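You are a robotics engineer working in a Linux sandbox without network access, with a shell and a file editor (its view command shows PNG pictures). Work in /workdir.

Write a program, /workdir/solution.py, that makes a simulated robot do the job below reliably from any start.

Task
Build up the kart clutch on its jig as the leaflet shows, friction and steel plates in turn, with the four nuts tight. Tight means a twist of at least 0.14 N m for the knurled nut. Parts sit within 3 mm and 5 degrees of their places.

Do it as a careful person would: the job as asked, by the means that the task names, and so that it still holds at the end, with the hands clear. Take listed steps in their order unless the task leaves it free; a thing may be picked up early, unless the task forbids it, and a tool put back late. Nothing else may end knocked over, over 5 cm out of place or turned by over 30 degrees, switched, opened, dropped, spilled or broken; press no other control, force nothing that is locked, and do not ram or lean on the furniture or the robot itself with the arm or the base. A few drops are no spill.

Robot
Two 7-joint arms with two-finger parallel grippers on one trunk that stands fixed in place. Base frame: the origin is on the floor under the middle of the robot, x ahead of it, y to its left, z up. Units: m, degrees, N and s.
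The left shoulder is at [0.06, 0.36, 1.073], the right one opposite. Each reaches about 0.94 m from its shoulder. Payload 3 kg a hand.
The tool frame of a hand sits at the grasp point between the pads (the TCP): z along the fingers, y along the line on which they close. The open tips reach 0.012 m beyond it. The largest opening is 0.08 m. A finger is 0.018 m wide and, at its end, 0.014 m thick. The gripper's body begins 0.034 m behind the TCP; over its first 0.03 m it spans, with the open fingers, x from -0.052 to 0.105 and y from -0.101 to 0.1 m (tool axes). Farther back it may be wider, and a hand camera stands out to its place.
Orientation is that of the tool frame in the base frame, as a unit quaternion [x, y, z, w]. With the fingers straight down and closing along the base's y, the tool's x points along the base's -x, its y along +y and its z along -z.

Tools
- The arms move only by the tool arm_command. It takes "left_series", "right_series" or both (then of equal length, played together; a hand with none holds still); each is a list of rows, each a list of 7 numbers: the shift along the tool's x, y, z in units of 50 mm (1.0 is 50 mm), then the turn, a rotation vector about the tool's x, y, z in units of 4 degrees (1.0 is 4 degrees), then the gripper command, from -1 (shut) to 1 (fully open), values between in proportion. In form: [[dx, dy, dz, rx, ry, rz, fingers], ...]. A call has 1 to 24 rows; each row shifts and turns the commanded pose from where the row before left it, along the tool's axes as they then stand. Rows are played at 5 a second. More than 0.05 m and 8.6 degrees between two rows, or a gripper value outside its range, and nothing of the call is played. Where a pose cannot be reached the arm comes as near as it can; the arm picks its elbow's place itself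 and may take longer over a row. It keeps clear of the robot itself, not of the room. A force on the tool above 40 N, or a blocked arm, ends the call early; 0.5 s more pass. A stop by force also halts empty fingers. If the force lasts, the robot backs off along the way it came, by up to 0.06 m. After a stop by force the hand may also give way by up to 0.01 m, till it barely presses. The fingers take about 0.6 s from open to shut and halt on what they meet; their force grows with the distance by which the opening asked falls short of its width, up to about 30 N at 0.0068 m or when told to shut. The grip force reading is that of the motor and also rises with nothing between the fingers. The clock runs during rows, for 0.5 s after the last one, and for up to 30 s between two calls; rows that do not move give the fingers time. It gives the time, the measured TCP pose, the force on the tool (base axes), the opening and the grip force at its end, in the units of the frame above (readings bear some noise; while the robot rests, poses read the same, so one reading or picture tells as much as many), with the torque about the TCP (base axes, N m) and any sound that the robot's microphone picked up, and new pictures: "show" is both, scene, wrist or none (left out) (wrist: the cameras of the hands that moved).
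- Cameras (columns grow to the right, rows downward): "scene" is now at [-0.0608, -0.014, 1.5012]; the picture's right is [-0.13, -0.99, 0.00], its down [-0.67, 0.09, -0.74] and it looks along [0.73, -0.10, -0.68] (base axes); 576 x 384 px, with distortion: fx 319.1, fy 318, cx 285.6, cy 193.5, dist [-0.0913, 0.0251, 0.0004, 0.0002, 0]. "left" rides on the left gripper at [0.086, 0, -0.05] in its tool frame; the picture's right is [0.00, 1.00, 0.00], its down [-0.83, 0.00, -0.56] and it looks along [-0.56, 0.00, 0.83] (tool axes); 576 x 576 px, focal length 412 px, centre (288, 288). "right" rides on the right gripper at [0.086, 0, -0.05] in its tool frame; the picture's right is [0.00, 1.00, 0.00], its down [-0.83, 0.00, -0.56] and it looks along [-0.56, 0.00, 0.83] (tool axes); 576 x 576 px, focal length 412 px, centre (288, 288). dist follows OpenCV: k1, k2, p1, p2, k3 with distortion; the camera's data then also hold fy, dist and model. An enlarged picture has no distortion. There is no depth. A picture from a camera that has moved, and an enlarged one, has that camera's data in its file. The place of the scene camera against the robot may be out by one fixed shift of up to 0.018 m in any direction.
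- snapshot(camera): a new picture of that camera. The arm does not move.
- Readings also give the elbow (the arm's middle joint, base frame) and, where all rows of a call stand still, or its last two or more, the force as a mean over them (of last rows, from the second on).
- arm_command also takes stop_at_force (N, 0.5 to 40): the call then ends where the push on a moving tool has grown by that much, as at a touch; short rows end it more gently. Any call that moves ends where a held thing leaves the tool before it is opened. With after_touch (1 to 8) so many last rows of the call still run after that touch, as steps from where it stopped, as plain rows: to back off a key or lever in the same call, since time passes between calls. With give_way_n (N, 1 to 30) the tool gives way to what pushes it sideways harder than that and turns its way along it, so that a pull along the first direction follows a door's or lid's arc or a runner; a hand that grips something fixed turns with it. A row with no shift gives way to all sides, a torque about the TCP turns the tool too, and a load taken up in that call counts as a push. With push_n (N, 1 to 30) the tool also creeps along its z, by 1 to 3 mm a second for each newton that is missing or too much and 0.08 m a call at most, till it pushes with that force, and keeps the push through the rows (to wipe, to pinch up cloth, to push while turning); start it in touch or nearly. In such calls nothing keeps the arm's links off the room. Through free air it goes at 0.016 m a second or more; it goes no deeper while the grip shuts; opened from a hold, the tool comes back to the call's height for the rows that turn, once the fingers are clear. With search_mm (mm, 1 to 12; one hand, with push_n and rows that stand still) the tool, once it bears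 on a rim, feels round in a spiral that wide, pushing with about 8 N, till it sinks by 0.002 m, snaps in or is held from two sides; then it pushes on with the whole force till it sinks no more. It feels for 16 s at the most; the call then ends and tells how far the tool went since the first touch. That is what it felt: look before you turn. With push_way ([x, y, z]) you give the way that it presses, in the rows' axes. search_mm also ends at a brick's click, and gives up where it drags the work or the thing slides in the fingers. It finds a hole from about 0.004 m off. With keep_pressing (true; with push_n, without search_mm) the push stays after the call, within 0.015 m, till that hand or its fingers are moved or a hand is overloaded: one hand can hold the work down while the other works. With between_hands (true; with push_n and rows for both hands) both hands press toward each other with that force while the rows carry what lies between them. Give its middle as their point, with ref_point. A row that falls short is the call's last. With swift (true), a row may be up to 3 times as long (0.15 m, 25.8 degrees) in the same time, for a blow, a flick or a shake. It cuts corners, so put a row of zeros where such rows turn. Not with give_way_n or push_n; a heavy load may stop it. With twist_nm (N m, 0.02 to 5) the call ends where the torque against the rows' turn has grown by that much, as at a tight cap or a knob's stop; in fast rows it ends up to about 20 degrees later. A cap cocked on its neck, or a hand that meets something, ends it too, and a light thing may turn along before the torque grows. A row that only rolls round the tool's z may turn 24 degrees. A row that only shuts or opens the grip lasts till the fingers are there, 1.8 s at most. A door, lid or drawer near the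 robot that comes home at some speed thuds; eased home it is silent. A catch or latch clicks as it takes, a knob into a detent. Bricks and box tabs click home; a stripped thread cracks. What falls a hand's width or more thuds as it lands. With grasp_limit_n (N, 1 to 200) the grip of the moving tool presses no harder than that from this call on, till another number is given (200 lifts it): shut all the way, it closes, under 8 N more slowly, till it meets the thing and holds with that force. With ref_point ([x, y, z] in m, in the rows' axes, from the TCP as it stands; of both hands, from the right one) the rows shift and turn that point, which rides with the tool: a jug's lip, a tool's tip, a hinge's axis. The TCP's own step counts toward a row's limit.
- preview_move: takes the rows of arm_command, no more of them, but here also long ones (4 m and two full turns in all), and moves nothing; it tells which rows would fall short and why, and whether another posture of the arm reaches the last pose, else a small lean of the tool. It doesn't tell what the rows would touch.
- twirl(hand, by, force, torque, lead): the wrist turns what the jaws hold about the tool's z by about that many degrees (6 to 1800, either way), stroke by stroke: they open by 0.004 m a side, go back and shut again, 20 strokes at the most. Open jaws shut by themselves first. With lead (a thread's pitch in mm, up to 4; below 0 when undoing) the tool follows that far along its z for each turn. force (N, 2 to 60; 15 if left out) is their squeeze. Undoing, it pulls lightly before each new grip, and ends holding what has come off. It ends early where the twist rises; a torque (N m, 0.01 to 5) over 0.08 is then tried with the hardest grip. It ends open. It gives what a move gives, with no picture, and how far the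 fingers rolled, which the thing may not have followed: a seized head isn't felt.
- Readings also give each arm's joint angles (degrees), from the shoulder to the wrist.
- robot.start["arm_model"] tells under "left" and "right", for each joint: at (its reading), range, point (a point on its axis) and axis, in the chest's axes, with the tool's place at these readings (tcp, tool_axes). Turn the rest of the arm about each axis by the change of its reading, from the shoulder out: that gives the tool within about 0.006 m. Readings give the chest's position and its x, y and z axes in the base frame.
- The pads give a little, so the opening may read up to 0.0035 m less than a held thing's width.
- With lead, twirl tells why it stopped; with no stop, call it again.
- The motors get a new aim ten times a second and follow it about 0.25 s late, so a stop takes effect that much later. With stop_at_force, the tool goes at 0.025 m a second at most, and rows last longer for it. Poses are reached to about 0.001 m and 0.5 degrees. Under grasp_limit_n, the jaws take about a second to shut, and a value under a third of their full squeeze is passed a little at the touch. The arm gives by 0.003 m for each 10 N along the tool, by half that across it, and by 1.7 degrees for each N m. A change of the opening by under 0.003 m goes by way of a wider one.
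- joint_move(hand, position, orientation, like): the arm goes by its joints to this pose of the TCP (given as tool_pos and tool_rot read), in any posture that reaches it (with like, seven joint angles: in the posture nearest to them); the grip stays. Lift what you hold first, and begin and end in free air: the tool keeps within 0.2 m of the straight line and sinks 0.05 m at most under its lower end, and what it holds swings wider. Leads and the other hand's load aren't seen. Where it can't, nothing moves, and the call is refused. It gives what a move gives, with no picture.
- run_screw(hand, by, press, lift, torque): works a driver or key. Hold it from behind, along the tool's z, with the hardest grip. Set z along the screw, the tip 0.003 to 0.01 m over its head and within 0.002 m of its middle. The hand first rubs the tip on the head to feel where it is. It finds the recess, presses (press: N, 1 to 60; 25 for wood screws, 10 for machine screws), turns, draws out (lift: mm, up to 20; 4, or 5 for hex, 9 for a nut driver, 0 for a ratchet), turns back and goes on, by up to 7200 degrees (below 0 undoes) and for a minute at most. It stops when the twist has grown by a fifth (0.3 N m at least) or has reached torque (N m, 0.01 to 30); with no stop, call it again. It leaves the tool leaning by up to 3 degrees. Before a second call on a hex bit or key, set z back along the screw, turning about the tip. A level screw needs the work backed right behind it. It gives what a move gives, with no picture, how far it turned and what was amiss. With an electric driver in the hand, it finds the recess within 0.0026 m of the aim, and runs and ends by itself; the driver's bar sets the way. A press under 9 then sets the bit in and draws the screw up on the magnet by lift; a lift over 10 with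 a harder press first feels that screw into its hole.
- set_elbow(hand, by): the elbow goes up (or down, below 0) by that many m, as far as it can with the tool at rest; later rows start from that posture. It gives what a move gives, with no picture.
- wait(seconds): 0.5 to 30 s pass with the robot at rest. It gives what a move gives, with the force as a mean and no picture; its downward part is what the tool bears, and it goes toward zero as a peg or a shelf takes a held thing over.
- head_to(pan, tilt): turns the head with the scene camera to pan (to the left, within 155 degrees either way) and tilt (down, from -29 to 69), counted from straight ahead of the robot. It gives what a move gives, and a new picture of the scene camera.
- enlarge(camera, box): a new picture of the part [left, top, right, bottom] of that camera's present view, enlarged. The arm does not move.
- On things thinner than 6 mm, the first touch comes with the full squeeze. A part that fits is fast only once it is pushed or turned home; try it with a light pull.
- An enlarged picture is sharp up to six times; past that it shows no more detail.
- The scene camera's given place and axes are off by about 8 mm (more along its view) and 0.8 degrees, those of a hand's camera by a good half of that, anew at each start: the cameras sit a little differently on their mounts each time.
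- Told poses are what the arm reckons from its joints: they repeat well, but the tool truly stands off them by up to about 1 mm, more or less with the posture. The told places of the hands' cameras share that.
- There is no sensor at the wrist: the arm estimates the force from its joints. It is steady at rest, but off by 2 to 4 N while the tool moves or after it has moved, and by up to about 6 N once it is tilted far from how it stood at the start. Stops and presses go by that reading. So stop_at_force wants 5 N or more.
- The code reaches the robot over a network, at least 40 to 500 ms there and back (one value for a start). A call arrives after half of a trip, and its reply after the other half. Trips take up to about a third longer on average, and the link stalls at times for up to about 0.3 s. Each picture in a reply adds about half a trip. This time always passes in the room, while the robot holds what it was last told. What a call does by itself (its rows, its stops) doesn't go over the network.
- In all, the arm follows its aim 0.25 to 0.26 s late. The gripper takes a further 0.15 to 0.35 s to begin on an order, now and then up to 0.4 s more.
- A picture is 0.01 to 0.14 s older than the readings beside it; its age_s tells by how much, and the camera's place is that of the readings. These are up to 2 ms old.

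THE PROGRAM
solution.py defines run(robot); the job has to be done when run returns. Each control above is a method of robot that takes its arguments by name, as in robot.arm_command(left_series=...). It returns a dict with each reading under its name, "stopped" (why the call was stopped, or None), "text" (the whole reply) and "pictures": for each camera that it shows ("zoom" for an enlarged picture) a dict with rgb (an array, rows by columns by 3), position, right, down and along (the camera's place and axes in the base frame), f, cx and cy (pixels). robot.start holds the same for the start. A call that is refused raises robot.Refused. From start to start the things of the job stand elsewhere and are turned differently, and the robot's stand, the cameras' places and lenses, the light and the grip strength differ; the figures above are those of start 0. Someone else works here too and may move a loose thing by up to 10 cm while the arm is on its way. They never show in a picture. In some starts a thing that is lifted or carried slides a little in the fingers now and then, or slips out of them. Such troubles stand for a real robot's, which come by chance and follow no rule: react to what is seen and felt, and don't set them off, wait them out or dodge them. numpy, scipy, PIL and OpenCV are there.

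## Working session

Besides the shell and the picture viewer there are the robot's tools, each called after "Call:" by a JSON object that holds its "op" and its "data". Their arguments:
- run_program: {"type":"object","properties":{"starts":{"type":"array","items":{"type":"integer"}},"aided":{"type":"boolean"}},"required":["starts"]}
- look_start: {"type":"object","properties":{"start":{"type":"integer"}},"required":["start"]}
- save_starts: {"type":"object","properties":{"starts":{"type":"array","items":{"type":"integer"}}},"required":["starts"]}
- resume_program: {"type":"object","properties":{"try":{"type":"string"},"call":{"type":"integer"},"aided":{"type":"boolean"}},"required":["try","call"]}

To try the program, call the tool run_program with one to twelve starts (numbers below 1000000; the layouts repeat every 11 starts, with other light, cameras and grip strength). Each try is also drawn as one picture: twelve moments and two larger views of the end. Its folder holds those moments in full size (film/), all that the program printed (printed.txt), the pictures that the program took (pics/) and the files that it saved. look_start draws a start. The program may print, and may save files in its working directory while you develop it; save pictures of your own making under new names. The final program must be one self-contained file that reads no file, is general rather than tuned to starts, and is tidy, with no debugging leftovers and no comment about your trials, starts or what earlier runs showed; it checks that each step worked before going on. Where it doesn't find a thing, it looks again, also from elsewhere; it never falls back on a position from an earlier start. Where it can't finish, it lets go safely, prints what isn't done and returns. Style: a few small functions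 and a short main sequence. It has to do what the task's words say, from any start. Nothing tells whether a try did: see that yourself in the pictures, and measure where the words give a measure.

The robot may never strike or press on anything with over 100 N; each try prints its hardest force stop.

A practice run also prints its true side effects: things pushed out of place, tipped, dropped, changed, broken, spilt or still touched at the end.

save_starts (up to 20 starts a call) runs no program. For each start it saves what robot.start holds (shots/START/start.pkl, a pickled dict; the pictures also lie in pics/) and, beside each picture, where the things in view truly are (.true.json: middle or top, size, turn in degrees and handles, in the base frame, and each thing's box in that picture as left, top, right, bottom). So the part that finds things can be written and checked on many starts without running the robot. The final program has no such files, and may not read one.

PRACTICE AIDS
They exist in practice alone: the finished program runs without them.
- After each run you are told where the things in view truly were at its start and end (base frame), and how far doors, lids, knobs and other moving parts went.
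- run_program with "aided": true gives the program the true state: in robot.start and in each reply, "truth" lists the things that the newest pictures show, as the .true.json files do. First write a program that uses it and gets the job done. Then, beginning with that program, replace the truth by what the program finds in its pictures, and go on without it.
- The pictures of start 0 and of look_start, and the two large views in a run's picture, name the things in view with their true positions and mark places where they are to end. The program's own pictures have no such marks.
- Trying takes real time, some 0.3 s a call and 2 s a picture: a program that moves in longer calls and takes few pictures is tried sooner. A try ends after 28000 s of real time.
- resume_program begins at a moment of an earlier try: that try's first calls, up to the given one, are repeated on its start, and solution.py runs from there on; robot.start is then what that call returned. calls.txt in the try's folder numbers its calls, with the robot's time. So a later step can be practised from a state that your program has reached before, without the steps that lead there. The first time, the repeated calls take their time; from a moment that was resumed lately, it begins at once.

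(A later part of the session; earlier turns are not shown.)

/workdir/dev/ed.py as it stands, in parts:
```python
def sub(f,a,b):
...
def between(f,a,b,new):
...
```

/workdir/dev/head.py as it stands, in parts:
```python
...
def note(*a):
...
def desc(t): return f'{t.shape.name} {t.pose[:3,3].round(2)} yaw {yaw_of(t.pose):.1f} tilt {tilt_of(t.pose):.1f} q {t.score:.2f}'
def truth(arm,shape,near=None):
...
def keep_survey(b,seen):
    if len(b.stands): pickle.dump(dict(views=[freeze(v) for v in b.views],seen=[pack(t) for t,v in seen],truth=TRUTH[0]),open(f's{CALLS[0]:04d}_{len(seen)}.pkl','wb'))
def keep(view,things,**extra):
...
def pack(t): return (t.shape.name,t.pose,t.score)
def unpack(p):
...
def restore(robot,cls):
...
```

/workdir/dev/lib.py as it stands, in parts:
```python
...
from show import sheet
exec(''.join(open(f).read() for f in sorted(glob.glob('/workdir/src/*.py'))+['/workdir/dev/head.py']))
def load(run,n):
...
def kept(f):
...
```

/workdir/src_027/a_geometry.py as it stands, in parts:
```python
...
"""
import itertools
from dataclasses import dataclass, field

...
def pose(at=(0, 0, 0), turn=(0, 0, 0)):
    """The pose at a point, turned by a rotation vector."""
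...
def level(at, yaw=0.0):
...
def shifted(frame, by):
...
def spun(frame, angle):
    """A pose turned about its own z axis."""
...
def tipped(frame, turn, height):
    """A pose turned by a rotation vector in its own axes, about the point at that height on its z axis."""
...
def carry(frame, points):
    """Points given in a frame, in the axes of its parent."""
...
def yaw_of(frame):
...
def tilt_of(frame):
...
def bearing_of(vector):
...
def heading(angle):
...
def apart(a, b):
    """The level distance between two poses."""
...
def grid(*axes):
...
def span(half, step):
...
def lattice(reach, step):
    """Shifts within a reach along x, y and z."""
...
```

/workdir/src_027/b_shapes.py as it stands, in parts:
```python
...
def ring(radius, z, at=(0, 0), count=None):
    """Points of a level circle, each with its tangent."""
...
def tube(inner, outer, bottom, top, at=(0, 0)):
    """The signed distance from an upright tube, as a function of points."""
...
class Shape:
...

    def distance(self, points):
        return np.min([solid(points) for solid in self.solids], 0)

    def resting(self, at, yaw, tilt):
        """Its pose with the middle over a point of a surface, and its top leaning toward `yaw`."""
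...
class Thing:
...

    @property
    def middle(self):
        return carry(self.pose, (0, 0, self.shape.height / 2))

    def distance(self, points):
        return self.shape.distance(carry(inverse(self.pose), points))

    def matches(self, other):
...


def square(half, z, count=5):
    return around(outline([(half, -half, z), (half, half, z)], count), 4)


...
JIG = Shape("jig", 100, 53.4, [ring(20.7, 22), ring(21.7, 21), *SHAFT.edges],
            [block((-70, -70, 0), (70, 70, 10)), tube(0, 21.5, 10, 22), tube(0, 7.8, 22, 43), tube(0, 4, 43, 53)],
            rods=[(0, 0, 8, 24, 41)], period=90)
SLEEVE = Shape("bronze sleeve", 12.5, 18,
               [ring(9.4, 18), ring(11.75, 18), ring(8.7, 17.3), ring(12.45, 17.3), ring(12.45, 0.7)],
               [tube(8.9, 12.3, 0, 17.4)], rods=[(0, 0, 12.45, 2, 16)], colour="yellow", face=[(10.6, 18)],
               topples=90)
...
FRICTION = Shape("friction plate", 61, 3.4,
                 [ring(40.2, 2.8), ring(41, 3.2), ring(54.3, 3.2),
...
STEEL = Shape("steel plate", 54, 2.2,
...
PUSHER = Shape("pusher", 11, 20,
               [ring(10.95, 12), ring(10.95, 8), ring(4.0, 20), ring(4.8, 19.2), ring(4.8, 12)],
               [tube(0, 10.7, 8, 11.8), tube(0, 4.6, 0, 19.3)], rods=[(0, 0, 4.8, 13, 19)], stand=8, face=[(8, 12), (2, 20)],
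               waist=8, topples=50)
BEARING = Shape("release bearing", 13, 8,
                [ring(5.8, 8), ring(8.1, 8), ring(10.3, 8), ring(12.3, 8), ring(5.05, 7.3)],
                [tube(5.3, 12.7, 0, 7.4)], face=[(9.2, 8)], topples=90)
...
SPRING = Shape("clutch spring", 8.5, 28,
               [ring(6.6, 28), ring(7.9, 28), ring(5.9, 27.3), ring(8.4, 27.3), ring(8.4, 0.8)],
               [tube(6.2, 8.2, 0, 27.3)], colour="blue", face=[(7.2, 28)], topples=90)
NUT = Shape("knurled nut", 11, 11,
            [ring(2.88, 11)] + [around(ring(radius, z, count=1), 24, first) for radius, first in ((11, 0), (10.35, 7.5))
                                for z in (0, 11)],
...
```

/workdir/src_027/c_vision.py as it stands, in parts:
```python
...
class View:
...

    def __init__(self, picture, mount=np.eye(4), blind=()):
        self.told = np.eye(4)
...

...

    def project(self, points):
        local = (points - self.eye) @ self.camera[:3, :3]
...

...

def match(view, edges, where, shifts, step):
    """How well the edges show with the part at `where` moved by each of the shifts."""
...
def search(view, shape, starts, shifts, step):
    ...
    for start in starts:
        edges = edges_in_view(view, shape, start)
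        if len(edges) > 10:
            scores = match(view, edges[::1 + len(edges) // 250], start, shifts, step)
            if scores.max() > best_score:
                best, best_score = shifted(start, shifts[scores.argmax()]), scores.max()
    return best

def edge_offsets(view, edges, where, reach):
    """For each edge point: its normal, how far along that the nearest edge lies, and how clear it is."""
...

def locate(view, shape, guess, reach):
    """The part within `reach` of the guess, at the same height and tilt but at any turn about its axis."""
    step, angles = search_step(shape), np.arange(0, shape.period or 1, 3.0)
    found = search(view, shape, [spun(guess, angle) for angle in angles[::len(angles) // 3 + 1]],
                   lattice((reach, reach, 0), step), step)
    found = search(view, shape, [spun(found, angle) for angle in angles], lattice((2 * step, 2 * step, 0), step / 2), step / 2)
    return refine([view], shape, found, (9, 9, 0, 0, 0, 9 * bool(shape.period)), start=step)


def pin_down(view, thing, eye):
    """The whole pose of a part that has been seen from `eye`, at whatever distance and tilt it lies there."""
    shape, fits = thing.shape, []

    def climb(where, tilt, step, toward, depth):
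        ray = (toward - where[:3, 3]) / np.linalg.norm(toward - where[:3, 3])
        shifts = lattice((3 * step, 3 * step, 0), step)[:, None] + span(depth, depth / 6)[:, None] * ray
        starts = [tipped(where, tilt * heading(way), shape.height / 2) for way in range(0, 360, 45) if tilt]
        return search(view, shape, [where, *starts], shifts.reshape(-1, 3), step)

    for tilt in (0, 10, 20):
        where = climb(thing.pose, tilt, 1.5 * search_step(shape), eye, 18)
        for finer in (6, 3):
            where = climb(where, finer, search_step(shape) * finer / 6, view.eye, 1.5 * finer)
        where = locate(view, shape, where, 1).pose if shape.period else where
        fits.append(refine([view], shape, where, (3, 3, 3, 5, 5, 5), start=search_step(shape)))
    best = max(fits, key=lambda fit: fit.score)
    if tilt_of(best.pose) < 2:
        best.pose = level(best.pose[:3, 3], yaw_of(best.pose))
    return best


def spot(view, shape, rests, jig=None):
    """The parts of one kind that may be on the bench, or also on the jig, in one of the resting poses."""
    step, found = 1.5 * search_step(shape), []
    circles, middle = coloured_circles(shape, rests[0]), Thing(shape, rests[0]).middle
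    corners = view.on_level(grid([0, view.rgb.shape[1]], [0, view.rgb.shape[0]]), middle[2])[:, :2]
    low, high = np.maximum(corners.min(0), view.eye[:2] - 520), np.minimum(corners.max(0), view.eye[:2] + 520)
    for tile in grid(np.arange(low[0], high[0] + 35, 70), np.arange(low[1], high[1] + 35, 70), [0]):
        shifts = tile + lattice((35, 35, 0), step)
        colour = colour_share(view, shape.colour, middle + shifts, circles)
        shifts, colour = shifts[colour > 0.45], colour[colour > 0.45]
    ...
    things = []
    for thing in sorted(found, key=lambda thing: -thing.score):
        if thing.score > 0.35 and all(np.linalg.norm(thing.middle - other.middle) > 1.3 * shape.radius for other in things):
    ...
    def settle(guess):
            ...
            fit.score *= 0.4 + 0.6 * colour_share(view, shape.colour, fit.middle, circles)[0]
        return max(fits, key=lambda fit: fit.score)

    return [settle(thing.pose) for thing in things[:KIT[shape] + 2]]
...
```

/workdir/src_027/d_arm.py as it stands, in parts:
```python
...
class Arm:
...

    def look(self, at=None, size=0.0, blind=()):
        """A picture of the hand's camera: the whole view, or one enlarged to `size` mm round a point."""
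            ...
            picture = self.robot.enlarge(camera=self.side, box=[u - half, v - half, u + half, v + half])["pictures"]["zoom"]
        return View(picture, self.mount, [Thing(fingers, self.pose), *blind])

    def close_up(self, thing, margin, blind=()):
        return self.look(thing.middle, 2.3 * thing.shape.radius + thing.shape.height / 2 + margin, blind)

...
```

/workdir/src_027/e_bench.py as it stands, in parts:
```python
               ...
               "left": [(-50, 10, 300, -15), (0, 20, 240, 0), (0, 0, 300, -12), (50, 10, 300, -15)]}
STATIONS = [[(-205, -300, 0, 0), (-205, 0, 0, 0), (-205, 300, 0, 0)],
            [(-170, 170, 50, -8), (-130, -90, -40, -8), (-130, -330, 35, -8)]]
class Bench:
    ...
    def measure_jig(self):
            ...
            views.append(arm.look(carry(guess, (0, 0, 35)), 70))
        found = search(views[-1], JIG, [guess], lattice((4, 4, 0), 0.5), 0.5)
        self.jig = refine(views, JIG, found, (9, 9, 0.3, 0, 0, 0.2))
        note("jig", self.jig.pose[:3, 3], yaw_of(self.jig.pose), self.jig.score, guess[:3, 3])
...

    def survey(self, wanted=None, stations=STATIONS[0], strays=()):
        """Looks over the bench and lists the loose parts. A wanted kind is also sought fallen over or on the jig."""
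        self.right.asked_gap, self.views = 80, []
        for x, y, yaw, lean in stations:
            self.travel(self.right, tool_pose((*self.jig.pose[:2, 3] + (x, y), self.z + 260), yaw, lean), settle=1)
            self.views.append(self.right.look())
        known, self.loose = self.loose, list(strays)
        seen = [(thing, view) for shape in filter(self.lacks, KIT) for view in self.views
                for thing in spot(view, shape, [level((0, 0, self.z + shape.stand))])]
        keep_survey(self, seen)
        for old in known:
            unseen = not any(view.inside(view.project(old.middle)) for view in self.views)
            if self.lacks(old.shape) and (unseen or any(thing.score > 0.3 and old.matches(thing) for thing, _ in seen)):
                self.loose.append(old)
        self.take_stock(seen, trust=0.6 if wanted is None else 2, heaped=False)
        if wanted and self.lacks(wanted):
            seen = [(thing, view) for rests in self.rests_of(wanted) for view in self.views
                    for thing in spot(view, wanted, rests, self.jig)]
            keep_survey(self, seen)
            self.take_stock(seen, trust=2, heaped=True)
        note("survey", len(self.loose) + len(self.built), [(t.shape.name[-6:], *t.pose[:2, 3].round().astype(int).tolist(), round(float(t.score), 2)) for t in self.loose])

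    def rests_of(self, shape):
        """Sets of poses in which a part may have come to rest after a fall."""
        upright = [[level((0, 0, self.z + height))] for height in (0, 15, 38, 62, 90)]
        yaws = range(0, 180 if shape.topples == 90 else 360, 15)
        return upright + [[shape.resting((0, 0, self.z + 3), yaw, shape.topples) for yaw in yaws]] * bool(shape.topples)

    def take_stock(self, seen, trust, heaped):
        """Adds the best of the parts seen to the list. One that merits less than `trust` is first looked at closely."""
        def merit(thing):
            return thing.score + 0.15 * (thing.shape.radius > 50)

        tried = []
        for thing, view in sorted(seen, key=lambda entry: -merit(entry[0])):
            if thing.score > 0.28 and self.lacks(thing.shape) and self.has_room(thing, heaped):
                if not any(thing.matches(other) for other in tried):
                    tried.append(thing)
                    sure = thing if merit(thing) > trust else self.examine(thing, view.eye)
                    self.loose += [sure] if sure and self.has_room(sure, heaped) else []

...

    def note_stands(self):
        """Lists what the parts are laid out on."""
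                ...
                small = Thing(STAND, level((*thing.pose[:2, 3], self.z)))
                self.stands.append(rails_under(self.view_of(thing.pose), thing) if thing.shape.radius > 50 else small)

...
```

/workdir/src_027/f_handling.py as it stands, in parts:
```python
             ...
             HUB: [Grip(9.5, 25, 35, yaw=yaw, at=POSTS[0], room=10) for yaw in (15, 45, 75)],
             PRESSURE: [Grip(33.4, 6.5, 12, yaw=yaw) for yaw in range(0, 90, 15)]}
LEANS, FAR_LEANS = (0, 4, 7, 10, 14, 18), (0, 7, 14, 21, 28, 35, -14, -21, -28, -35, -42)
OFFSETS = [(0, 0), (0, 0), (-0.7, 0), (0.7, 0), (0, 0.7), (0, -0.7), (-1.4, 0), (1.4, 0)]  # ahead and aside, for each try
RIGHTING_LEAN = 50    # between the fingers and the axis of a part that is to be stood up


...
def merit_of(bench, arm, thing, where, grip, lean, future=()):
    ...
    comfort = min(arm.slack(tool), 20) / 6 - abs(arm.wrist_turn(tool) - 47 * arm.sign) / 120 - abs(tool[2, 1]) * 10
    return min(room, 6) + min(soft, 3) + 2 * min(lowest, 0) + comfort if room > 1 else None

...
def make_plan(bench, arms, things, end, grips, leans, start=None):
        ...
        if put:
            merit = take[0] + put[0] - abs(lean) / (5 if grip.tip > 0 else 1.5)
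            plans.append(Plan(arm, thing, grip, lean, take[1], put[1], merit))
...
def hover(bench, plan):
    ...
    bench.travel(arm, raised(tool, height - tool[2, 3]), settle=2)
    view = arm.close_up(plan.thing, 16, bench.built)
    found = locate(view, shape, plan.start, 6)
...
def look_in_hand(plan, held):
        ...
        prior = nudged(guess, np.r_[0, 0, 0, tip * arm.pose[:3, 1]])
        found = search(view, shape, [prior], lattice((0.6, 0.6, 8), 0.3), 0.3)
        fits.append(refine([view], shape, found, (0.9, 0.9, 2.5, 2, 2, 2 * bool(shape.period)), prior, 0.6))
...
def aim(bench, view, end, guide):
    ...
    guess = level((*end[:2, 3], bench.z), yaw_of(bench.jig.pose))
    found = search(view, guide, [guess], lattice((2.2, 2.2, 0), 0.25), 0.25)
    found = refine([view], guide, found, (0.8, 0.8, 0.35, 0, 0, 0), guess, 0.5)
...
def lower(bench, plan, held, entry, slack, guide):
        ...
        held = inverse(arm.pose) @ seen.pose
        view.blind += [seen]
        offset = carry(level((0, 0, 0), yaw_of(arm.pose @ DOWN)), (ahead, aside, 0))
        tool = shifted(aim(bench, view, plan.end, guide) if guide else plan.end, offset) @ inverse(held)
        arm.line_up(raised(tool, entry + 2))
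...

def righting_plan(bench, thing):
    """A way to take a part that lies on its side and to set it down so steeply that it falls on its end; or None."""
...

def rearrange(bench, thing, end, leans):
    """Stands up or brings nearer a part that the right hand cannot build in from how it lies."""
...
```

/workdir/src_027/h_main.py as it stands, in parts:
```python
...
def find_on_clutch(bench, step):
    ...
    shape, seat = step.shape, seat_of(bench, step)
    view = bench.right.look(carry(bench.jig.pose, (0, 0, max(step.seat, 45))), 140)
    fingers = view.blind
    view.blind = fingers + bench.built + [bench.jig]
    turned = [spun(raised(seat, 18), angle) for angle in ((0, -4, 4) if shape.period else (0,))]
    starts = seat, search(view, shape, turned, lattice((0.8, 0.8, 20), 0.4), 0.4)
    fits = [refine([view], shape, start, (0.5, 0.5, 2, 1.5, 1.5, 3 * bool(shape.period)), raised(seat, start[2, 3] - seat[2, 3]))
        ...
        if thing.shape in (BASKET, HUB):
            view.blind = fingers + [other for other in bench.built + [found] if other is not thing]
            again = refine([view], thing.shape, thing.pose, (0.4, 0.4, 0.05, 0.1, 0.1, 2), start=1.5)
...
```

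```bash
cd /workdir; cat dev/ed.py; python3 - <<'EOF'
import sys; sys.path.insert(0,'dev')
from ed import *
# shapes
sub('src/b_shapes.py','''[ring(9.4, 18), ring(11.75, 18), ring(8.7, 17.3), ring(12.45, 17.3), ring(12.45, 0.7)],''','''both_ends(18, (9.4, 0), (11.75, 0), (8.7, 0.7), (12.45, 0.7)),''')
sub('src/b_shapes.py','''[ring(5.8, 8), ring(8.1, 8), ring(10.3, 8), ring(12.3, 8), ring(5.05, 7.3)],''','''both_ends(8, (5.8, 0), (8.1, 0), (10.3, 0), (12.3, 0), (5.05, 0.7)),''')
sub('src/b_shapes.py','''[ring(6.6, 28), ring(7.9, 28), ring(5.9, 27.3), ring(8.4, 27.3), ring(8.4, 0.8)],''','''both_ends(28, (6.6, 0), (7.9, 0), (5.9, 0.7), (8.4, 0.7)),''')
sub('src/b_shapes.py','''def square(half''','''def both_ends(height, *circles):
    """Circles (radius, depth) at the two ends of a part."""
    return [ring(radius, z) for radius, depth in circles for z in (depth, height - depth)]


def square(half''')
EOF
git -C /workdir status 2>/dev/null | head -1; cat dev/surv.py; cat dev/ks.py | head -30
```

```text
def sub(f,a,b):
    f='/workdir/src/'+f; s=open(f).read(); assert s.count(a)==1,(f,a,s.count(a)); open(f,'w').write(s.replace(a,b))
def between(f,a,b,new):
    f='/workdir/src/'+f; s=open(f).read(); i=s.index(a); j=s.index(b,i+1) if b else len(s); open(f,'w').write(s[:i]+new+s[j:])
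# offline first survey on saved views
exec(open('/workdir/dev/lib.py').read())
byname={s.name:s for s in KIT}
def truth_of(s):
    out=[]
    for c in ('scene','right','left'):
        for t in json.load(open(f'/workdir/shots/{s%11}/pics/000_{c}.true.json'))['things']:
            if t['name'] in byname:
                p=np.array(t['centre'][:2])*1000
                if all(np.linalg.norm(p-o[1])>5 for o in out): out.append((byname[t['name']],p))
    return out
def get(run):
    st=pickle.load(open(f'/workdir/runs/{run}/ck_0.pkl','rb'))['bench']
    return [thaw(v) for v in st['views']], st['z'], thaw(st['jig']), thaw(st['loose'])
if __name__=='__main__':
  for run in sys.argv[1:]:
    views,z,jig,loose=get(run); T=truth_of(int(run.split('start')[1]))+[(t.shape,t.pose[:2,3]) for t in loose]
    def real(t): return any(s is t.shape and np.linalg.norm(p-t.pose[:2,3])<7 for s,p in T)
    b=Bench.__new__(Bench); b.z=z; b.jig=jig; b.loose=[]; b.built=[]; b.stands=[]; b.views=views
    t0=time.time()
    seen=[(t,v) for sh in KIT for v in views for t in spot(v,sh,[level((0,0,z+sh.stand))])]
    ex=[]
    def examine(t,eye): ex.append(f"{t.shape.name[-6:]}{'+' if real(t) else '-'}{t.score:.2f}"); return t if real(t) else None
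    b.examine=examine
    b.take_stock(seen,float(os.environ.get('TRUST',0.5)),False)
    low={}
    for t in b.loose: low[t.shape.name[-6:]]=min(low.get(t.shape.name[-6:],9),t.score)
    fal={}
    for t,v in seen:
        if not real(t) and all(apart(t.pose,o.pose)>0.8*(t.shape.radius+o.shape.radius) for o in b.loose) and apart(t.pose,jig.pose)>80: fal[t.shape.name[-6:]]=max(fal.get(t.shape.name[-6:],0),t.score)
    print(run,f'{time.time()-t0:.0f}s n',len(b.loose),'WRONG',[desc(t) for t in b.loose if not real(t)],'ex',ex)
    print('    ',' '.join(f'{k}:{v:.2f}/{fal.get(k,0):.2f}' for k,v in sorted(low.items())),flush=True)
import sys,glob,cv2
sys.path.insert(0,'/workdir/dev')
from show import sheet
run=sys.argv[1]; lo=int(sys.argv[2]) if len(sys.argv)>2 else 0; hi=int(sys.argv[3]) if len(sys.argv)>3 else 99999
size=int(sys.argv[4]) if len(sys.argv)>4 else 480
fs=[f for f in sorted(glob.glob(f'/workdir/runs/{run}*/k*.jpg')) if lo<=int(f.split('/')[-1][1:5])<=hi]
print(len(fs))
sheet([cv2.imread(f)[...,::-1] for f in fs],'/workdir/tmp/a.png',min(len(fs),1920//size),size,[f.split('/')[-1] for f in fs])Traceback (most recent call last):
  File "<stdin>", line 4, in <module>
  File "/workdir/dev/ed.py", line 2, in sub
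    f='/workdir/src/'+f; s=open(f).read(); assert s.count(a)==1,(f,a,s.count(a)); open(f,'w').write(s.replace(a,b))
                           ~~~~^^^
FileNotFoundError: [Errno 2] No such file or directory: '/workdir/src/src/b_shapes.py'
```

```bash
cd /workdir; python3 - <<'EOF'
import sys; sys.path.insert(0,'dev')
from ed import *
f='b_shapes.py'
sub(f,'''[ring(9.4, 18), ring(11.75, 18), ring(8.7, 17.3), ring(12.45, 17.3), ring(12.45, 0.7)],''','''both_ends(18, (9.4, 0), (11.75, 0), (8.7, 0.7), (12.45, 0.7)),''')
sub(f,'''[ring(5.8, 8), ring(8.1, 8), ring(10.3, 8), ring(12.3, 8), ring(5.05, 7.3)],
                [tube(5.3, 12.7, 0, 7.4)], ''','''both_ends(8, (5.8, 0), (8.1, 0), (10.3, 0), (12.3, 0), (5.05, 0.7), (12.95, 0.7)),
                [tube(5.3, 12.7, 0.6, 7.4)], rods=[(0, 0, 12.95, 1.5, 6.5)], ''')
sub(f,'''[ring(6.6, 28), ring(7.9, 28), ring(5.9, 27.3), ring(8.4, 27.3), ring(8.4, 0.8)],''','''both_ends(28, (6.6, 0), (7.9, 0), (5.9, 0.7), (8.4, 0.7)),''')
sub(f,'''[ring(2.88, 11)] + [around''','''both_ends(11, (2.88, 0)) + [around''')
sub(f,'''ring(4.8, 12)],''','''ring(4.8, 12), ring(5.8, 0.7)],''')
sub(f,'''tube(0, 4.6, 0, 19.3)], rods=[(0, 0, 4.8, 13, 19)],''','''tube(0, 4.6, 0, 19.3), tube(0, 5.6, 0, 8)],
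               rods=[(0, 0, 4.8, 13, 19), (0, 0, 5.8, 1, 7)],''')
sub(f,'''def square(half''','''def both_ends(height, *circles):
    """Circles (radius, depth) at the two ends of a part."""
    return [ring(radius, z) for radius, depth in circles for z in (depth, height - depth)]


def square(half''')
EOF
cat > dev/regress.py <<'EOF'
exec(open('/workdir/dev/lib.py').read())
import collections
R=collections.defaultdict(list)
for d in sorted(glob.glob('/workdir/runs/026*'))+sorted(glob.glob('/workdir/runs/027*'))[:4]:
    for l in open(d+'/log.txt'):
        w=l.split(); kind=w[3]
        if kind in('hover','in','seat','examined') and any(n in l for n in sys.argv[1:]):
            fs=glob.glob(f"{d}/k{int(w[0][1:]):04d}_*.pkl")
            if not fs: continue
            v,th=kept(fs[0]); t=th[0]
            if t.score<0.5: continue
            give={'hover':(9,9,0,0,0,0),'in':(0.9,0.9,2.5,2,2,0),'seat':(.5,.5,2,1.5,1.5,0),'examined':(3,3,3,5,5,5)}[kind]
            n=refine([v],t.shape,t.pose,give)
            R[t.shape.name,kind].append([t.score,n.score,*((n.pose[:3,3]-t.pose[:3,3])@np.array([v.camera[:3,0],np.cross((0,0,1),v.camera[:3,0]),(0,0,1)]).T),tilt_of(n.pose)-tilt_of(t.pose)])
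for k,r in sorted(R.items()):
    r=np.array(r); print(k,len(r),'q min',r[:,:2].min(0),'mean',r.mean(0),'maxabs',np.abs(r[:,2:]).max(0))
EOF
python3 dev/regress.py sleeve bearing spring pusher
```

```text
('bronze sleeve', 'examined') 3 q min [0.65 0.65] mean [ 0.7   0.7  -0.01  0.02  0.02  0.15] maxabs [0.02 0.06 0.06 0.3 ]
('bronze sleeve', 'hover') 16 q min [0.64 0.64] mean [ 0.73  0.72 -0.    0.    0.    0.  ] maxabs [0.   0.01 0.   0.  ]
('bronze sleeve', 'in') 13 q min [0.64 0.65] mean [ 0.74  0.74  0.01 -0.01 -0.01 -0.02] maxabs [0.04 0.29 0.1  0.11]
('bronze sleeve', 'seat') 11 q min [0.62 0.61] mean [ 0.7   0.69  0.01 -0.02 -0.04 -0.03] maxabs [0.04 0.13 0.15 0.11]
('clutch spring', 'examined') 8 q min [0.66 0.67] mean [ 0.71  0.72 -0.02 -0.02 -0.03  0.38] maxabs [0.04 0.15 0.22 0.62]
('clutch spring', 'hover') 34 q min [0.65 0.65] mean [0.73 0.73 0.   0.01 0.   0.  ] maxabs [0.03 0.05 0.   0.  ]
('clutch spring', 'in') 34 q min [0.63 0.64] mean [ 0.7   0.71  0.03 -0.05 -0.01  0.01] maxabs [0.41 0.64 0.19 0.48]
('clutch spring', 'seat') 32 q min [0.51 0.57] mean [ 0.63  0.65  0.02 -0.03  0.12  0.25] maxabs [0.28 0.23 0.9  1.81]
('pusher', 'examined') 11 q min [0.54 0.49] mean [ 0.62  0.61  0.   -0.05 -0.04  0.35] maxabs [0.04 0.32 0.39 1.08]
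('pusher', 'hover') 11 q min [0.52 0.5 ] mean [ 0.65  0.64  0.    0.   -0.    0.  ] maxabs [0.01 0.02 0.   0.  ]
('pusher', 'in') 9 q min [0.54 0.55] mean [ 0.63  0.6   0.06 -0.05 -0.03  0.25] maxabs [0.28 0.13 0.13 1.03]
('pusher', 'seat') 9 q min [0.56 0.56] mean [ 0.61  0.61 -0.02 -0.08 -0.07 -0.01] maxabs [0.11 0.19 0.19 0.12]
('release bearing', 'examined') 7 q min [0.5  0.39] mean [0.78 0.55 0.01 0.06 0.17 0.17] maxabs [0.34 1.09 1.43 0.4 ]
('release bearing', 'hover') 16 q min [0.78 0.74] mean [0.83 0.81 0.   0.03 0.   0.  ] maxabs [0.03 0.12 0.   0.  ]
('release bearing', 'in') 14 q min [0.71 0.69] mean [ 0.79  0.74  0.01  0.08  0.04 -0.03] maxabs [0.03 0.44 0.24 0.12]
('release bearing', 'seat') 8 q min [0.7  0.67] mean [ 0.75  0.73 -0.    0.07  0.07 -0.02] maxabs [0.04 0.28 0.27 0.3 ]
```

```bash
cd /workdir; python3 - <<'EOF'
import sys,re; sys.path.insert(0,'dev')
from ed import *
f='c_vision.py'
between(f,'def match(','def edge_offsets','''def match(view, shape, where, shifts, step, count=250):
    """How well some `count` of a part's edge points show with its pose moved by each of the shifts."""
    edges = edges_in_view(view, shape, where)
    if len(edges) <= 10:
        return np.zeros(len(shifts))
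    edges, maps = edges[::1 + len(edges) // count], view.edge_maps(0.6 * step * view.scale(where[:3, 3]))
    normals = trace(view, edges, where)[1]
    bins = np.round(np.arctan2(normals[:, 1], normals[:, 0]) / np.pi * view.BINS).astype(int) % view.BINS
    pixels = view.project(carry(where, edges[:, :3]) + shifts[:, None])
    seen = view.inside(pixels)
    column, row = np.moveaxis(np.where(seen[..., None], pixels + 0.5, 0).astype(int), -1, 0)
    return (maps[bins, row, column] * seen).sum(1) / 255 / np.maximum(seen.sum(1), 0.6 * len(edges))


def search(views, shape, starts, shifts, step, count=250):
    """The part at the best of the start poses, each moved by each of the shifts, which lie about `step` apart."""
    scores = np.mean([[match(view, shape, start, shifts, step, count) for start in starts] for view in views], 0)
    start, shift = np.unravel_index(scores.argmax(), scores.shape)
    return Thing(shape, shifted(starts[start], shifts[shift]), scores.max())


def best(things):
    return max(things, key=lambda thing: thing.score, default=None)


def ranked(things):
    return sorted(things, key=lambda thing: -thing.score)


''')
between(f,'def locate(','def spot(','''def locate(view, shape, guess, reach):
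    """The part within `reach` of the guess, at the same height and tilt but at any turn about its axis."""
    step, angles = search_step(shape), np.arange(0, shape.period or 1, 3.0)
    for turns, half, pitch in ((angles[::len(angles) // 3 + 1], reach, step), (angles, 2 * step, step / 2)):
        guess = search([view], shape, [spun(guess, turn) for turn in turns], lattice((half, half, 0), pitch), pitch).pose
    return refine([view], shape, guess, (9, 9, 0, 0, 0, 9 * bool(shape.period)), start=step)


def rough_fits(view, shape, at, reach, steepest):
    """Poses at any tilt up to the steepest in which a part may show within `reach` of a point, the best first."""
    step, pitch, found = 1.5 * search_step(shape), 9 if shape.large else 15, []
    shifts = (lattice((reach, reach, 0), step)[:, None] + lattice((0, 0, 12 * shape.large), 12)).reshape(-1, 3)
    for tilt, spin in grid(np.arange(0, steepest + 1, pitch), np.arange(0, shape.period or 1, 15)):
        for way in np.linspace(0, 360, max(round(360 * heading(tilt)[1] / pitch), 1), endpoint=False):
            start = pose(at, tilt * heading(way)) @ level((0, 0, -shape.height / 2), spin)
            scores = match(view, shape, start, shifts, step, 60)
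            found += [Thing(shape, shifted(start, shifts[k]), scores[k]) for k in np.argsort(-scores)[:3]]
    kept = []
    for thing in ranked(found):
        if len(kept) < 60 and all(np.linalg.norm(thing.middle - other.middle) > 2 * step
                                  or thing.pose[:3, 2] @ other.pose[:3, 2] < 0.9 for other in kept):
            kept.append(thing)
    return kept


def pin_down(views, shape, at, reach, steepest, known):
    """The best fit to the views of a part that lies within `reach` of a point, among the known things; or None."""
    def climb(thing, turn, step, depth):
        ray = (views[0].eye - thing.middle) / np.linalg.norm(views[0].eye - thing.middle)
        shifts = lattice((2 * step, 2 * step, 0), step)[:, None] + span(depth, step)[:, None] * ray
        turns = [turn * heading(way) for way in range(0, 360, 60)] + [(0, 0, turn), (0, 0, -turn)] * bool(shape.period)
        starts = [thing.pose] + [tipped(thing.pose, way, shape.height / 2) for way in turns if turn]
        return search(views, shape, starts, shifts.reshape(-1, 3), step, 90)

    def is_clear(thing, by):
        points = carry(thing.pose, np.vstack(shape.edges)[::3, :3])
        return all(other.distance(points).min() > -by for other in known)

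    step, turn = 1.5 * search_step(shape), 4.2 if shape.large else 7
    fits = [climb(thing, 0, step, 30) for thing in rough_fits(views[0], shape, at, reach, steepest)]
    fits = ranked(fit for fit in fits if is_clear(fit, 1.5 * step + 1))[:8]
    fits = [climb(climb(fit, turn, 0.6 * step, 2 * step), turn / 2, 0.35 * step, step) for fit in fits]
    views = [view.behind(known) for view in views]
    fits = [refine(views, shape, fit.pose, (3, 3, 3, 5, 5, 5), start=search_step(shape)) for fit in fits]
    found = best(fit for fit in fits if is_clear(fit, 1.5) and any(shows_colour(view, fit) for view in views))
    if found and tilt_of(found.pose) < 2:
        found.pose = level(found.pose[:3, 3], yaw_of(found.pose))
    return found


''')
sub(f,'''                edges = edges_in_view(view, shape, start)
                if len(edges) > 10:
                    scores = match(view, edges[::1 + len(edges) // 90], start, shifts[near] - tile, step) * (0.3 + colour[near])
                    found += [Thing(shape, shifted(start, shifts[near][k] - tile), scores[k]) for k in np.argsort(-scores)[:30]]
''','''                scores = match(view, shape, start, shifts[near] - tile, step, 90) * (0.3 + colour[near])
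                found += [Thing(shape, shifted(start, shifts[near][k] - tile), scores[k]) for k in np.argsort(-scores)[:30]]
''')
sub(f,'for thing in sorted(found, key=lambda thing: -thing.score):','for thing in ranked(found):')
sub(f,'        return max(fits, key=lambda fit: fit.score)\n','        return best(fits)\n')
sub(f,'''    def project(self''','''    def behind(self, things):
        """The same view, with these things in the way too."""
        view = copy.copy(self)
        view.blind = self.blind + list(things)
        return view

    def project(self''')
sub(f,'''    def __init__(self, picture, mount=np.eye(4), blind=()):''','''    def __init__(self, picture, mount=np.eye(4), blind=()):''')
sub('a_geometry.py','import itertools\n','import copy\nimport itertools\n')
sub('b_shapes.py','''    def distance(self, points):
        return np.min(''','''    @property
    def large(self):
        return self.radius > 50

    def distance(self, points):
        return np.min(''')
f='d_arm.py'
sub(f,'def look(self, at=None, size=0.0, blind=()):','def look(self, at=None, size=0.0):')
sub(f,'[Thing(fingers, self.pose), *blind])','[Thing(fingers, self.pose)])')
sub(f,'def close_up(self, thing, margin, blind=()):','def close_up(self, thing, margin):')
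sub(f,' + margin, blind)',' + margin)')
f='e_bench.py'
sub(f,'''found = search(views[-1], JIG, [guess], lattice((4, 4, 0), 0.5), 0.5)
        self.jig = refine(views, JIG, found,''','''found = search(views[-1:], JIG, [guess], lattice((4, 4, 0), 0.5), 0.5)
        self.jig = refine(views, JIG, found.pose,''')
between(f,'    def survey(','    def note_stands','''    def survey(self, wanted=None, stations=STATIONS[0], strays=()):
        """Looks over the bench and lists the loose parts. A wanted kind is also sought fallen over or on the jig."""
        self.right.asked_gap, self.views = 80, []
        for x, y, yaw, lean in stations:
            self.travel(self.right, tool_pose((*self.jig.pose[:2, 3] + (x, y), self.z + 260), yaw, lean), settle=1)
            self.views.append(self.right.look())
        known, self.loose = self.loose, list(strays)
        seen = [thing for shape in filter(self.lacks, KIT) for view in self.views
                for thing in spot(view, shape, [level((0, 0, self.z + shape.stand))])]
        keep_survey(self, seen)
        for old in known:
            unseen = not any(view.inside(view.project(old.middle)) for view in self.views)
            if self.lacks(old.shape) and (unseen or any(thing.score > 0.3 and old.matches(thing) for thing in seen)):
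                self.loose.append(old)
        for thing in self.worth_a_look(seen, heaped=False):
            if wanted or thing.promise < 0.6:
                thing = self.examine(thing.shape, thing.middle, 20)
            if thing and thing.score > 0.45 + 0.07 * bool(wanted) and self.has_room(thing, heaped=False):
                self.loose.append(thing)
        if wanted and self.lacks(wanted):
            self.loose += self.hunt(wanted)
        note("survey", len(self.loose) + len(self.built), [(t.shape.name[-6:], *t.pose[:2, 3].round().astype(int).tolist(), round(float(t.score), 2)) for t in self.loose])

    def hunt(self, shape):
        """A list with the likeliest stray part of that kind, wherever and however it lies; empty if none shows."""
        yaws = range(0, 180 if shape.topples == 90 else 360, 15)
        rests = [[level((0, 0, self.z + height))] for height in (0, 15)]
        rests += [[shape.resting((0, 0, self.z + 3), yaw, shape.topples) for yaw in yaws]] * bool(shape.topples)
        seen = [thing for poses in rests for view in self.views for thing in spot(view, shape, poses, self.jig)]
        keep_survey(self, seen)
        top = max([thing.pose[2, 3] + min(thing.shape.height, 20) for thing in self.built], default=self.z + 22)
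        places = [(np.r_[self.jig.pose[:2, 3], min(top, self.z + 80) + shape.height / 2], 60)]
        places += [(thing.middle, 20) for thing in self.worth_a_look(seen, heaped=True)]
        found = []
        for at, reach in places[:8]:
            thing = self.examine(shape, at, reach)
            if thing and thing.score > 0.45 and self.has_room(thing, heaped=True):
                found.append(thing)
                if thing.score > 0.6:
                    break
        return ranked(found)[:1]

    def worth_a_look(self, seen, heaped):
        """Yields those of the parts seen that may be ones that are still lacking, the likeliest first."""
        tried = []
        for thing in sorted(seen, key=lambda thing: -thing.promise):
            near = any(np.linalg.norm((thing.middle - arm.shoulder)[:2]) < FARTHEST for arm in (self.left, self.right))
            if thing.score > 0.28 and near and self.lacks(thing.shape) and self.has_room(thing, heaped):
                if not any(thing.shape is other.shape and apart(thing.pose, other.pose) < 12 for other in tried):
                    tried.append(thing)
                    yield thing

    def has_room(self, thing, heaped):
        """Whether none of the known things could account for this one. In a heap, large parts may overlap others."""
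        def clashes(other):
            radii = thing.shape.radius + other.shape.radius
            return apart(thing.pose, other.pose) < radii * (0.2 if heaped and radii > 50 else 0.8)

        return (not any(map(clashes, self.loose)) and (heaped or apart(thing.pose, self.jig.pose) > 80)
                and all(np.linalg.norm(thing.pose[:3, 3] - other.pose[:3, 3]) > 5 for other in self.built))

    def examine(self, shape, at, reach):
        """The part that lies within `reach` of a point, from close looks from two sides; None if there is none."""
        arm, views = self.right, []
        size = 2.2 * (shape.radius + reach) + shape.height / 2
        distance = 1.2 * (self.safe_height() + 70 - at[2]) + shape.radius + reach / 2
        for angles in ([(0, 0), (0, 15), (0, 30)], [(50, 0), (50, 12), (35, 28), (-35, 20)]):
            tools = [arm.viewpoint(at, yaw, lean, distance) for yaw, lean in angles]
            for tool in [tool for tool in tools if tool is not None][:1]:
                self.travel(arm, tool, settle=2)
                views.append(arm.look(at, size))
        found = []
        for steepest in (0, 105 if shape.topples else 45):
            if views and not any(thing.score > 0.6 for thing in found):
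                found += filter(None, [pin_down(views, shape, at, reach, steepest, [self.jig, *self.built])])
        [keep(view, found, at=at, reach=reach, shape=shape.name, known=[pack(t) for t in [self.jig, *self.built]]) for view in views]
        note("examined", *([desc(best(found)), best(found).middle - at, truth(arm, shape, best(found))] if found else [shape.name, at, "none", truth(arm, shape)]), len(views), len(found))
        return best(found)

''')
sub(f,'''STATIONS = ''','''FARTHEST = 925.0      # from a shoulder, for a part that can still be fetched
STATIONS = ''')
sub(f,'if thing.shape.radius > 50 else small','if thing.shape.large else small')
sub('b_shapes.py','''    def distance(self, points):
        return self.shape''','''    @property
    def promise(self):
        """Its score in a view from afar, where large parts show less well but are seldom mistaken."""
        return self.score + 0.15 * self.shape.large

    def distance(self, points):
        return self.shape''')
f='f_handling.py'
sub(f,'view = arm.close_up(plan.thing, 16, bench.built)','view = arm.close_up(plan.thing, 16).behind(bench.built)')
sub(f,'found = search(view, shape, [prior], lattice((0.6, 0.6, 8), 0.3), 0.3)','found = search([view], shape, [prior], lattice((0.6, 0.6, 8), 0.3), 0.3).pose')
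sub(f,'found = search(view, guide, [guess], lattice((2.2, 2.2, 0), 0.25), 0.25)','found = search([view], guide, [guess], lattice((2.2, 2.2, 0), 0.25), 0.25).pose')
sub(f,'''        view.blind += [seen]
''','')
sub(f,'aim(bench, view, plan.end, guide)','aim(bench, view.behind([seen]), plan.end, guide)')
f='h_main.py'
sub(f,'''    view = bench.right.look(carry(bench.jig.pose, (0, 0, max(step.seat, 45))), 140)
    fingers = view.blind
    view.blind = fingers + bench.built + [bench.jig]
''','''    whole = bench.right.look(carry(bench.jig.pose, (0, 0, max(step.seat, 45))), 140)
    view = whole.behind([bench.jig, *bench.built])
''')
sub(f,'search(view, shape, turned, lattice((0.8, 0.8, 20), 0.4), 0.4)','search([view], shape, turned, lattice((0.8, 0.8, 20), 0.4), 0.4).pose')
sub(f,'view.blind = fingers + [other for other in bench.built + [found] if other is not thing]','view = whole.behind(other for other in bench.built + [found] if other is not thing)')
s=open('dev/head.py').read()
s=s.replace("seen=[pack(t) for t,v in seen]","seen=[pack(t) for t in seen]")
open('dev/head.py','w').write(s)
EOF
grep -n "search(" src/*.py | cut -c1-150
cat > dev/hunt2.py <<'EOF'
exec(open('/workdir/dev/lib.py').read())
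for s,a,b,z in [(12,425,427,77),(13,133,135,43),(19,185,189,64),(14,507,509,85),(16,341,343,20),(17,514,514,14)]:
    (v0,th),(v1,_)=[kept(glob.glob(f'/workdir/runs/027_start{s}/k{c:04d}_*.pkl')[0]) for c in (a,b)]; shape=th[0].shape
    known=v0.blind[1:]; v0.blind=v0.blind[:1]; v1.blind=v1.blind[:1]
    t0=time.time()
    at,reach=((835,-170,740+z),60) if z>30 else ((*th[0].middle[:2],740+z),20)
    f=pin_down([v0,v1] if a!=b else [v0],shape,np.array(at),reach,105 if shape.topples else 45,known)
    print(s,f and desc(f),f and f.middle,round(time.time()-t0),flush=True)
    pickle.dump(pack(f),open(f'/workdir/tmp/stray{s}.pkl','wb'))
EOF
python3 dev/hunt2.py
```

```text
src/c_vision.py:122:def search(views, shape, starts, shifts, step, count=250):
src/c_vision.py:228:        guess = search([view], shape, [spun(guess, turn) for turn in turns], lattice((half, half, 0), pitch), pitch).pose
src/c_vision.py:256:        return search(views, shape, starts, shifts.reshape(-1, 3), step, 90)
src/e_bench.py:90:        found = search(views[-1:], JIG, [guess], lattice((4, 4, 0), 0.5), 0.5)
src/f_handling.py:143:        found = search([view], shape, [prior], lattice((0.6, 0.6, 8), 0.3), 0.3).pose
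src/f_handling.py:157:    found = search([view], guide, [guess], lattice((2.2, 2.2, 0), 0.25), 0.25).pose
src/h_main.py:78:    starts = seat, search([view], shape, turned, lattice((0.8, 0.8, 20), 0.4), 0.4).pose
12 release bearing [ 836.08 -170.31  810.09] yaw 1.0 tilt 27.9 q 0.59 [ 837.55 -169.15  813.63] 12
13 thrust washer [ 816.25 -177.87  785.76] yaw 1.1 tilt 26.3 q 0.78 [ 815.6  -177.99  787.11] 4
19 steel plate [ 834.01 -213.85  806.69] yaw -0.5 tilt 19.0 q 0.60 [ 834.01 -214.21  807.73] 12
14 knurled nut [ 815.16 -204.95  816.92] yaw 2.7 tilt 89.3 q 0.66 [ 819.35 -208.52  816.99] 13
16 pusher [ 733.87 -126.68  759.74] yaw -2.4 tilt 51.4 q 0.63 [ 731.13 -119.36  765.97] 5
17 clutch spring [659.52 -75.86 730.3 ] yaw -8.9 tilt 104.6 q 0.48 [673.05 -76.62 726.77] 3
```

```bash
cd /workdir; python3 - <<'EOF'
import sys,re; sys.path.insert(0,'dev')
from ed import *
f='f_handling.py'
sub(f,'''             PRESSURE: [Grip(''','''             FRICTION: [GRIPS[FRICTION], Grip(15, -3, 1.5, yaw=22.5, at=47.1 * heading(-67.5)[:2], room=10)],
             STEEL: [GRIPS[STEEL], Grip(18, -3, 1, yaw=22.5, at=44.5 * heading(-67.5)[:2], room=10)],
             PRESSURE: [Grip(''')
sub(f,'''RIGHTING_LEAN = 50    # between the fingers and the axis of a part that is to be stood up
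''','''SIDE_LEANS = (50, 60, 75, 89)  # between the fingers and the axis of a part that lies on its side
''')
sub(f,"if room > 1 else None","if room > 0 else None")
sub(f,"merit = take[0] + put[0] - abs(lean) / (5 if grip.tip > 0 else 1.5)","merit = take[0] + put[0] - abs(lean) / (5 if grip.room > 0 and grip.tip > -1 else 1.5) - 20 * any(grip.at)")
between(f,'def righting_plan','def rearrange','''def side_grip(shape, lean):
    """A grip on the middle of a part that lies on its side, as deep as the surface under it allows."""
    cos, sin, _ = heading(lean)
    depth = min((shape.radius - 1 - 9 * cos) / sin, 7)
    return Grip(GRIPS[shape].width, shape.height / 2 - depth * cos - 9 * sin, shape.height / 2, room=10)


def righting_plan(bench, thing):
    """A way to set a fallen part down so steeply that it drops on its end, or else just in a free place; or None."""
    shape, places = thing.shape, bench.free_places(thing)[1][:12]
    axis, steep = bearing_of(thing.pose[:2, 2]), 0.75 * bearing_of((shape.height / 2, shape.radius))
    starts = [shape.resting(thing.middle - (0, 0, shape.radius), yaw, 90) for yaw in (axis, axis + 180)]
    for tilt, lean, arm in itertools.product((steep, 90), SIDE_LEANS, (bench.right, bench.left)):
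        grip = side_grip(shape, lean)
        ends = [shape.resting(place[:3, 3], yaw, tilt) for place in places for yaw in (-60, 0, 60)]
        take = best_of(starts, bench, arm, thing, grip, lean)
        put = take and best_of(ends, bench, arm, thing, grip, lean)
        if put:
            return Plan(arm, thing, grip, lean, take[1], put[1], take[0] + put[0])
    return None


''')
EOF
cat dev/plans.py | head -20
cat > dev/plans2.py <<'EOF'
exec(open('/workdir/dev/lib.py').read())
class R: pass
def bench_of(run,ck):
    global STATE
    STATE=base64.b64encode(open(f'/workdir/runs/{run}/ck_{ck}.pkl','rb').read()); r=R(); r.start=None
    return restore(r,Bench)[0]
def show(p):
    if not p: return None
    return f"{p.arm.side} lean {p.lean} merit {p.merit:.1f} w{p.grip.width} tool tilt {[round(180-tilt_of(w@p.grip.tool(p.lean))) for w in (p.start,p.end)]} end {p.end[:3,3].round()} tilt {tilt_of(p.end):.0f}"
def plan_for(b,t):
    step=next(s for s in STEPS[len(b.built):] if s.shape is t.shape); end,leans=goal_of(b,step); t0=time.time()
    b.loose.append(t)
    if tilt_of(t.pose)>65: out='right '+str(show(righting_plan(b,t)))
    else:
        p=make_plan(b,[b.right],[t],end,[GRIPS[t.shape]],leans)
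        out='direct '+show(p) if p else 'relay '+str(show(relay_plan(b,t,end,leans)))
    b.loose.remove(t)
    return out+f' {time.time()-t0:.0f}s'
if __name__=='__main__':
  for s,ck in [(12,10),(13,2),(19,5),(14,17),(16,9)]:
    b=bench_of(f'027_start{s}',ck); t=unpack(pickle.load(open(f'/workdir/tmp/stray{s}.pkl','rb')))
    old=min((o for o in b.loose if o.shape is t.shape),key=lambda o:np.linalg.norm(o.pose[:2,3]-b.right.shoulder[:2])); b.loose.remove(old)
    print(s,desc(t),plan_for(b,t),flush=True)
  for shape,ck in [(SLEEVE,0),(PUSHER,9),(BEARING,10),(SPRING,12),(NUT,16)]:
    b=bench_of('026_start23',ck); old=[o for o in b.loose if o.shape is shape][0]; b.loose.remove(old)
    for yaw in (0,45,90,135,180,270)[:6 if shape is PUSHER else 4]:
        t=Thing(shape,shape.resting((*old.pose[:2,3]+(0,-30*(shape is PUSHER)),b.z),yaw,shape.topples))
        print(shape.name,t.middle,yaw,plan_for(b,t),flush=True)
EOF
python3 dev/plans2.py
```

```text
# offline check that each part of each layout has a plan
exec(open('/workdir/dev/lib.py').read())
class R: pass
byname={s.name:s for s in KIT}
def colour_share(view,colour,at,circle):
    p=at+ring(*circle[0],count=12)[:,:3]
    ok=(p[:,0]>570)&(p[:,0]<1000)&(p[:,1]>-660)&(p[:,1]<320)
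    for t in b.loose+b.stands+[b.jig]:
        ok&=t.distance(p+(0,0,t.pose[2,3]-740+1))>0
    return [ok.mean()]
for s in map(int,sys.argv[1:]):
    r=R(); r.start=pickle.load(open(f'/workdir/shots/{s}/start.pkl','rb')); b=Bench(r); b.z=740; b.jig=Thing(JIG,level((835,-170,740)))
    b.views=[View(r.start['pictures']['right'])]
    for c in ('scene','right','left'):
        for t in json.load(open(f'/workdir/shots/{s}/pics/000_{c}.true.json'))['things']:
            if t['name'] in byname:
                sh=byname[t['name']]; p=level((*np.array(t['centre'][:2])*1000,740+sh.stand),t['yaw'])
                if all(apart(p,o.pose)>5 for o in b.loose):
                    b.loose.append(Thing(sh,p))
                    if sh.stand: b.stands.append(Thing(RAILS,level((*p[:2,3],740),t['yaw'])) if sh.radius>50 else Thing(STAND,level((*p[:2,3],740))))
12 release bearing [ 836.08 -170.31  810.09] yaw 1.0 tilt 27.9 q 0.59 relay None 22s
13 thrust washer [ 816.25 -177.87  785.76] yaw 1.1 tilt 26.3 q 0.78 direct right lean 14 merit 4.3 w34.5 tool tilt [13, 14] end [ 835. -170.  780.] tilt 0 0s
19 steel plate [ 834.01 -213.85  806.69] yaw -0.5 tilt 19.0 q 0.60 direct right lean 4 merit 13.2 w52 tool tilt [19, 4] end [ 835. -170.  804.] tilt 0 0s
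14 knurled nut [ 815.16 -204.95  816.92] yaw 2.7 tilt 89.3 q 0.66 right None 0s
16 pusher [ 733.87 -126.68  759.74] yaw -2.4 tilt 51.4 q 0.63 direct right lean 4 merit 19.9 w8.6 tool tilt [47, 4] end [ 836. -171.  792.] tilt 0 0s
bronze sleeve [754.08 -86.7  752.1 ] 0 right right lean 60 merit 18.7 w24.2 tool tilt [30, 19] end [ 608. -210.  747.] tilt 41 0s
bronze sleeve [754.08 -86.7  752.1 ] 45 right None 0s
bronze sleeve [754.08 -86.7  752.1 ] 90 right None 0s
bronze sleeve [754.08 -86.7  752.1 ] 135 right right lean 75 merit 21.5 w24.2 tool tilt [15, 15] end [ 605. -210.  752.] tilt 90 0s
pusher [ 721.99 -164.28  749.31] 0 relay None 22s
pusher [ 721.99 -164.28  749.31] 45 relay None 22s
pusher [ 721.99 -164.28  749.31] 90 relay left lean -42 merit 2.6 w8.6 tool tilt [23, 42] end [ 614. -170.  739.] tilt 0 3s
pusher [ 721.99 -164.28  749.31] 135 relay right lean -42 merit 14.4 w8.6 tool tilt [8, 42] end [ 614. -170.  739.] tilt 0 4s
pusher [ 721.99 -164.28  749.31] 180 relay right lean -42 merit 14.7 w8.6 tool tilt [8, 42] end [ 614. -170.  739.] tilt 0 4s
pusher [ 721.99 -164.28  749.31] 270 relay right lean -35 merit 12.8 w8.6 tool tilt [25, 35] end [ 674. -190.  739.] tilt 0 3s
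release bearing [ 693.99 -229.63  752.6 ] 0 right right lean 50 merit 20.2 w24.8 tool tilt [40, 5] end [ 671. -310.  750.] tilt 55 0s
release bearing [ 693.99 -229.63  752.6 ] 45 right right lean 50 merit 22.8 w24.8 tool tilt [40, 5] end [ 671. -310.  750.] tilt 55 0s
release bearing [ 693.99 -229.63  752.6 ] 90 right right lean 50 merit 16.4 w24.8 tool tilt [40, 5] end [ 671. -310.  750.] tilt 55 0s
release bearing [ 693.99 -229.63  752.6 ] 135 right right lean 50 merit 23.6 w24.8 tool tilt [40, 5] end [ 671. -310.  750.] tilt 55 0s
clutch spring [ 650.64 -157.21  748.1 ] 0 right right lean 50 merit 23.2 w16 tool tilt [40, 27] end [ 668. -210.  743.] tilt 23 0s
clutch spring [ 650.64 -157.21  748.1 ] 45 right right lean 50 merit 9.9 w16 tool tilt [40, 27] end [ 668. -210.  743.] tilt 23 0s
clutch spring [ 650.64 -157.21  748.1 ] 90 right right lean 50 merit 18.6 w16 tool tilt [40, 27] end [ 688. -210.  743.] tilt 23 0s
clutch spring [ 650.64 -157.21  748.1 ] 135 right right lean 50 merit 24.0 w16 tool tilt [40, 27] end [ 688. -210.  743.] tilt 23 0s
knurled nut [ 609.37 -307.29  750.6 ] 0 right right lean 50 merit 24.6 w20.5 tool tilt [40, 2] end [ 610. -370.  747.] tilt 48 0s
knurled nut [ 609.37 -307.29  750.6 ] 45 right right lean 60 merit 24.3 w20.5 tool tilt [30, 12] end [ 610. -370.  747.] tilt 48 0s
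knurled nut [ 609.37 -307.29  750.6 ] 90 right right lean 50 merit 23.9 w20.5 tool tilt [40, 2] end [ 610. -370.  747.] tilt 48 0s
knurled nut [ 609.37 -307.29  750.6 ] 135 right right lean 50 merit 23.6 w20.5 tool tilt [40, 2] end [ 610. -370.  747.] tilt 48 0s
```

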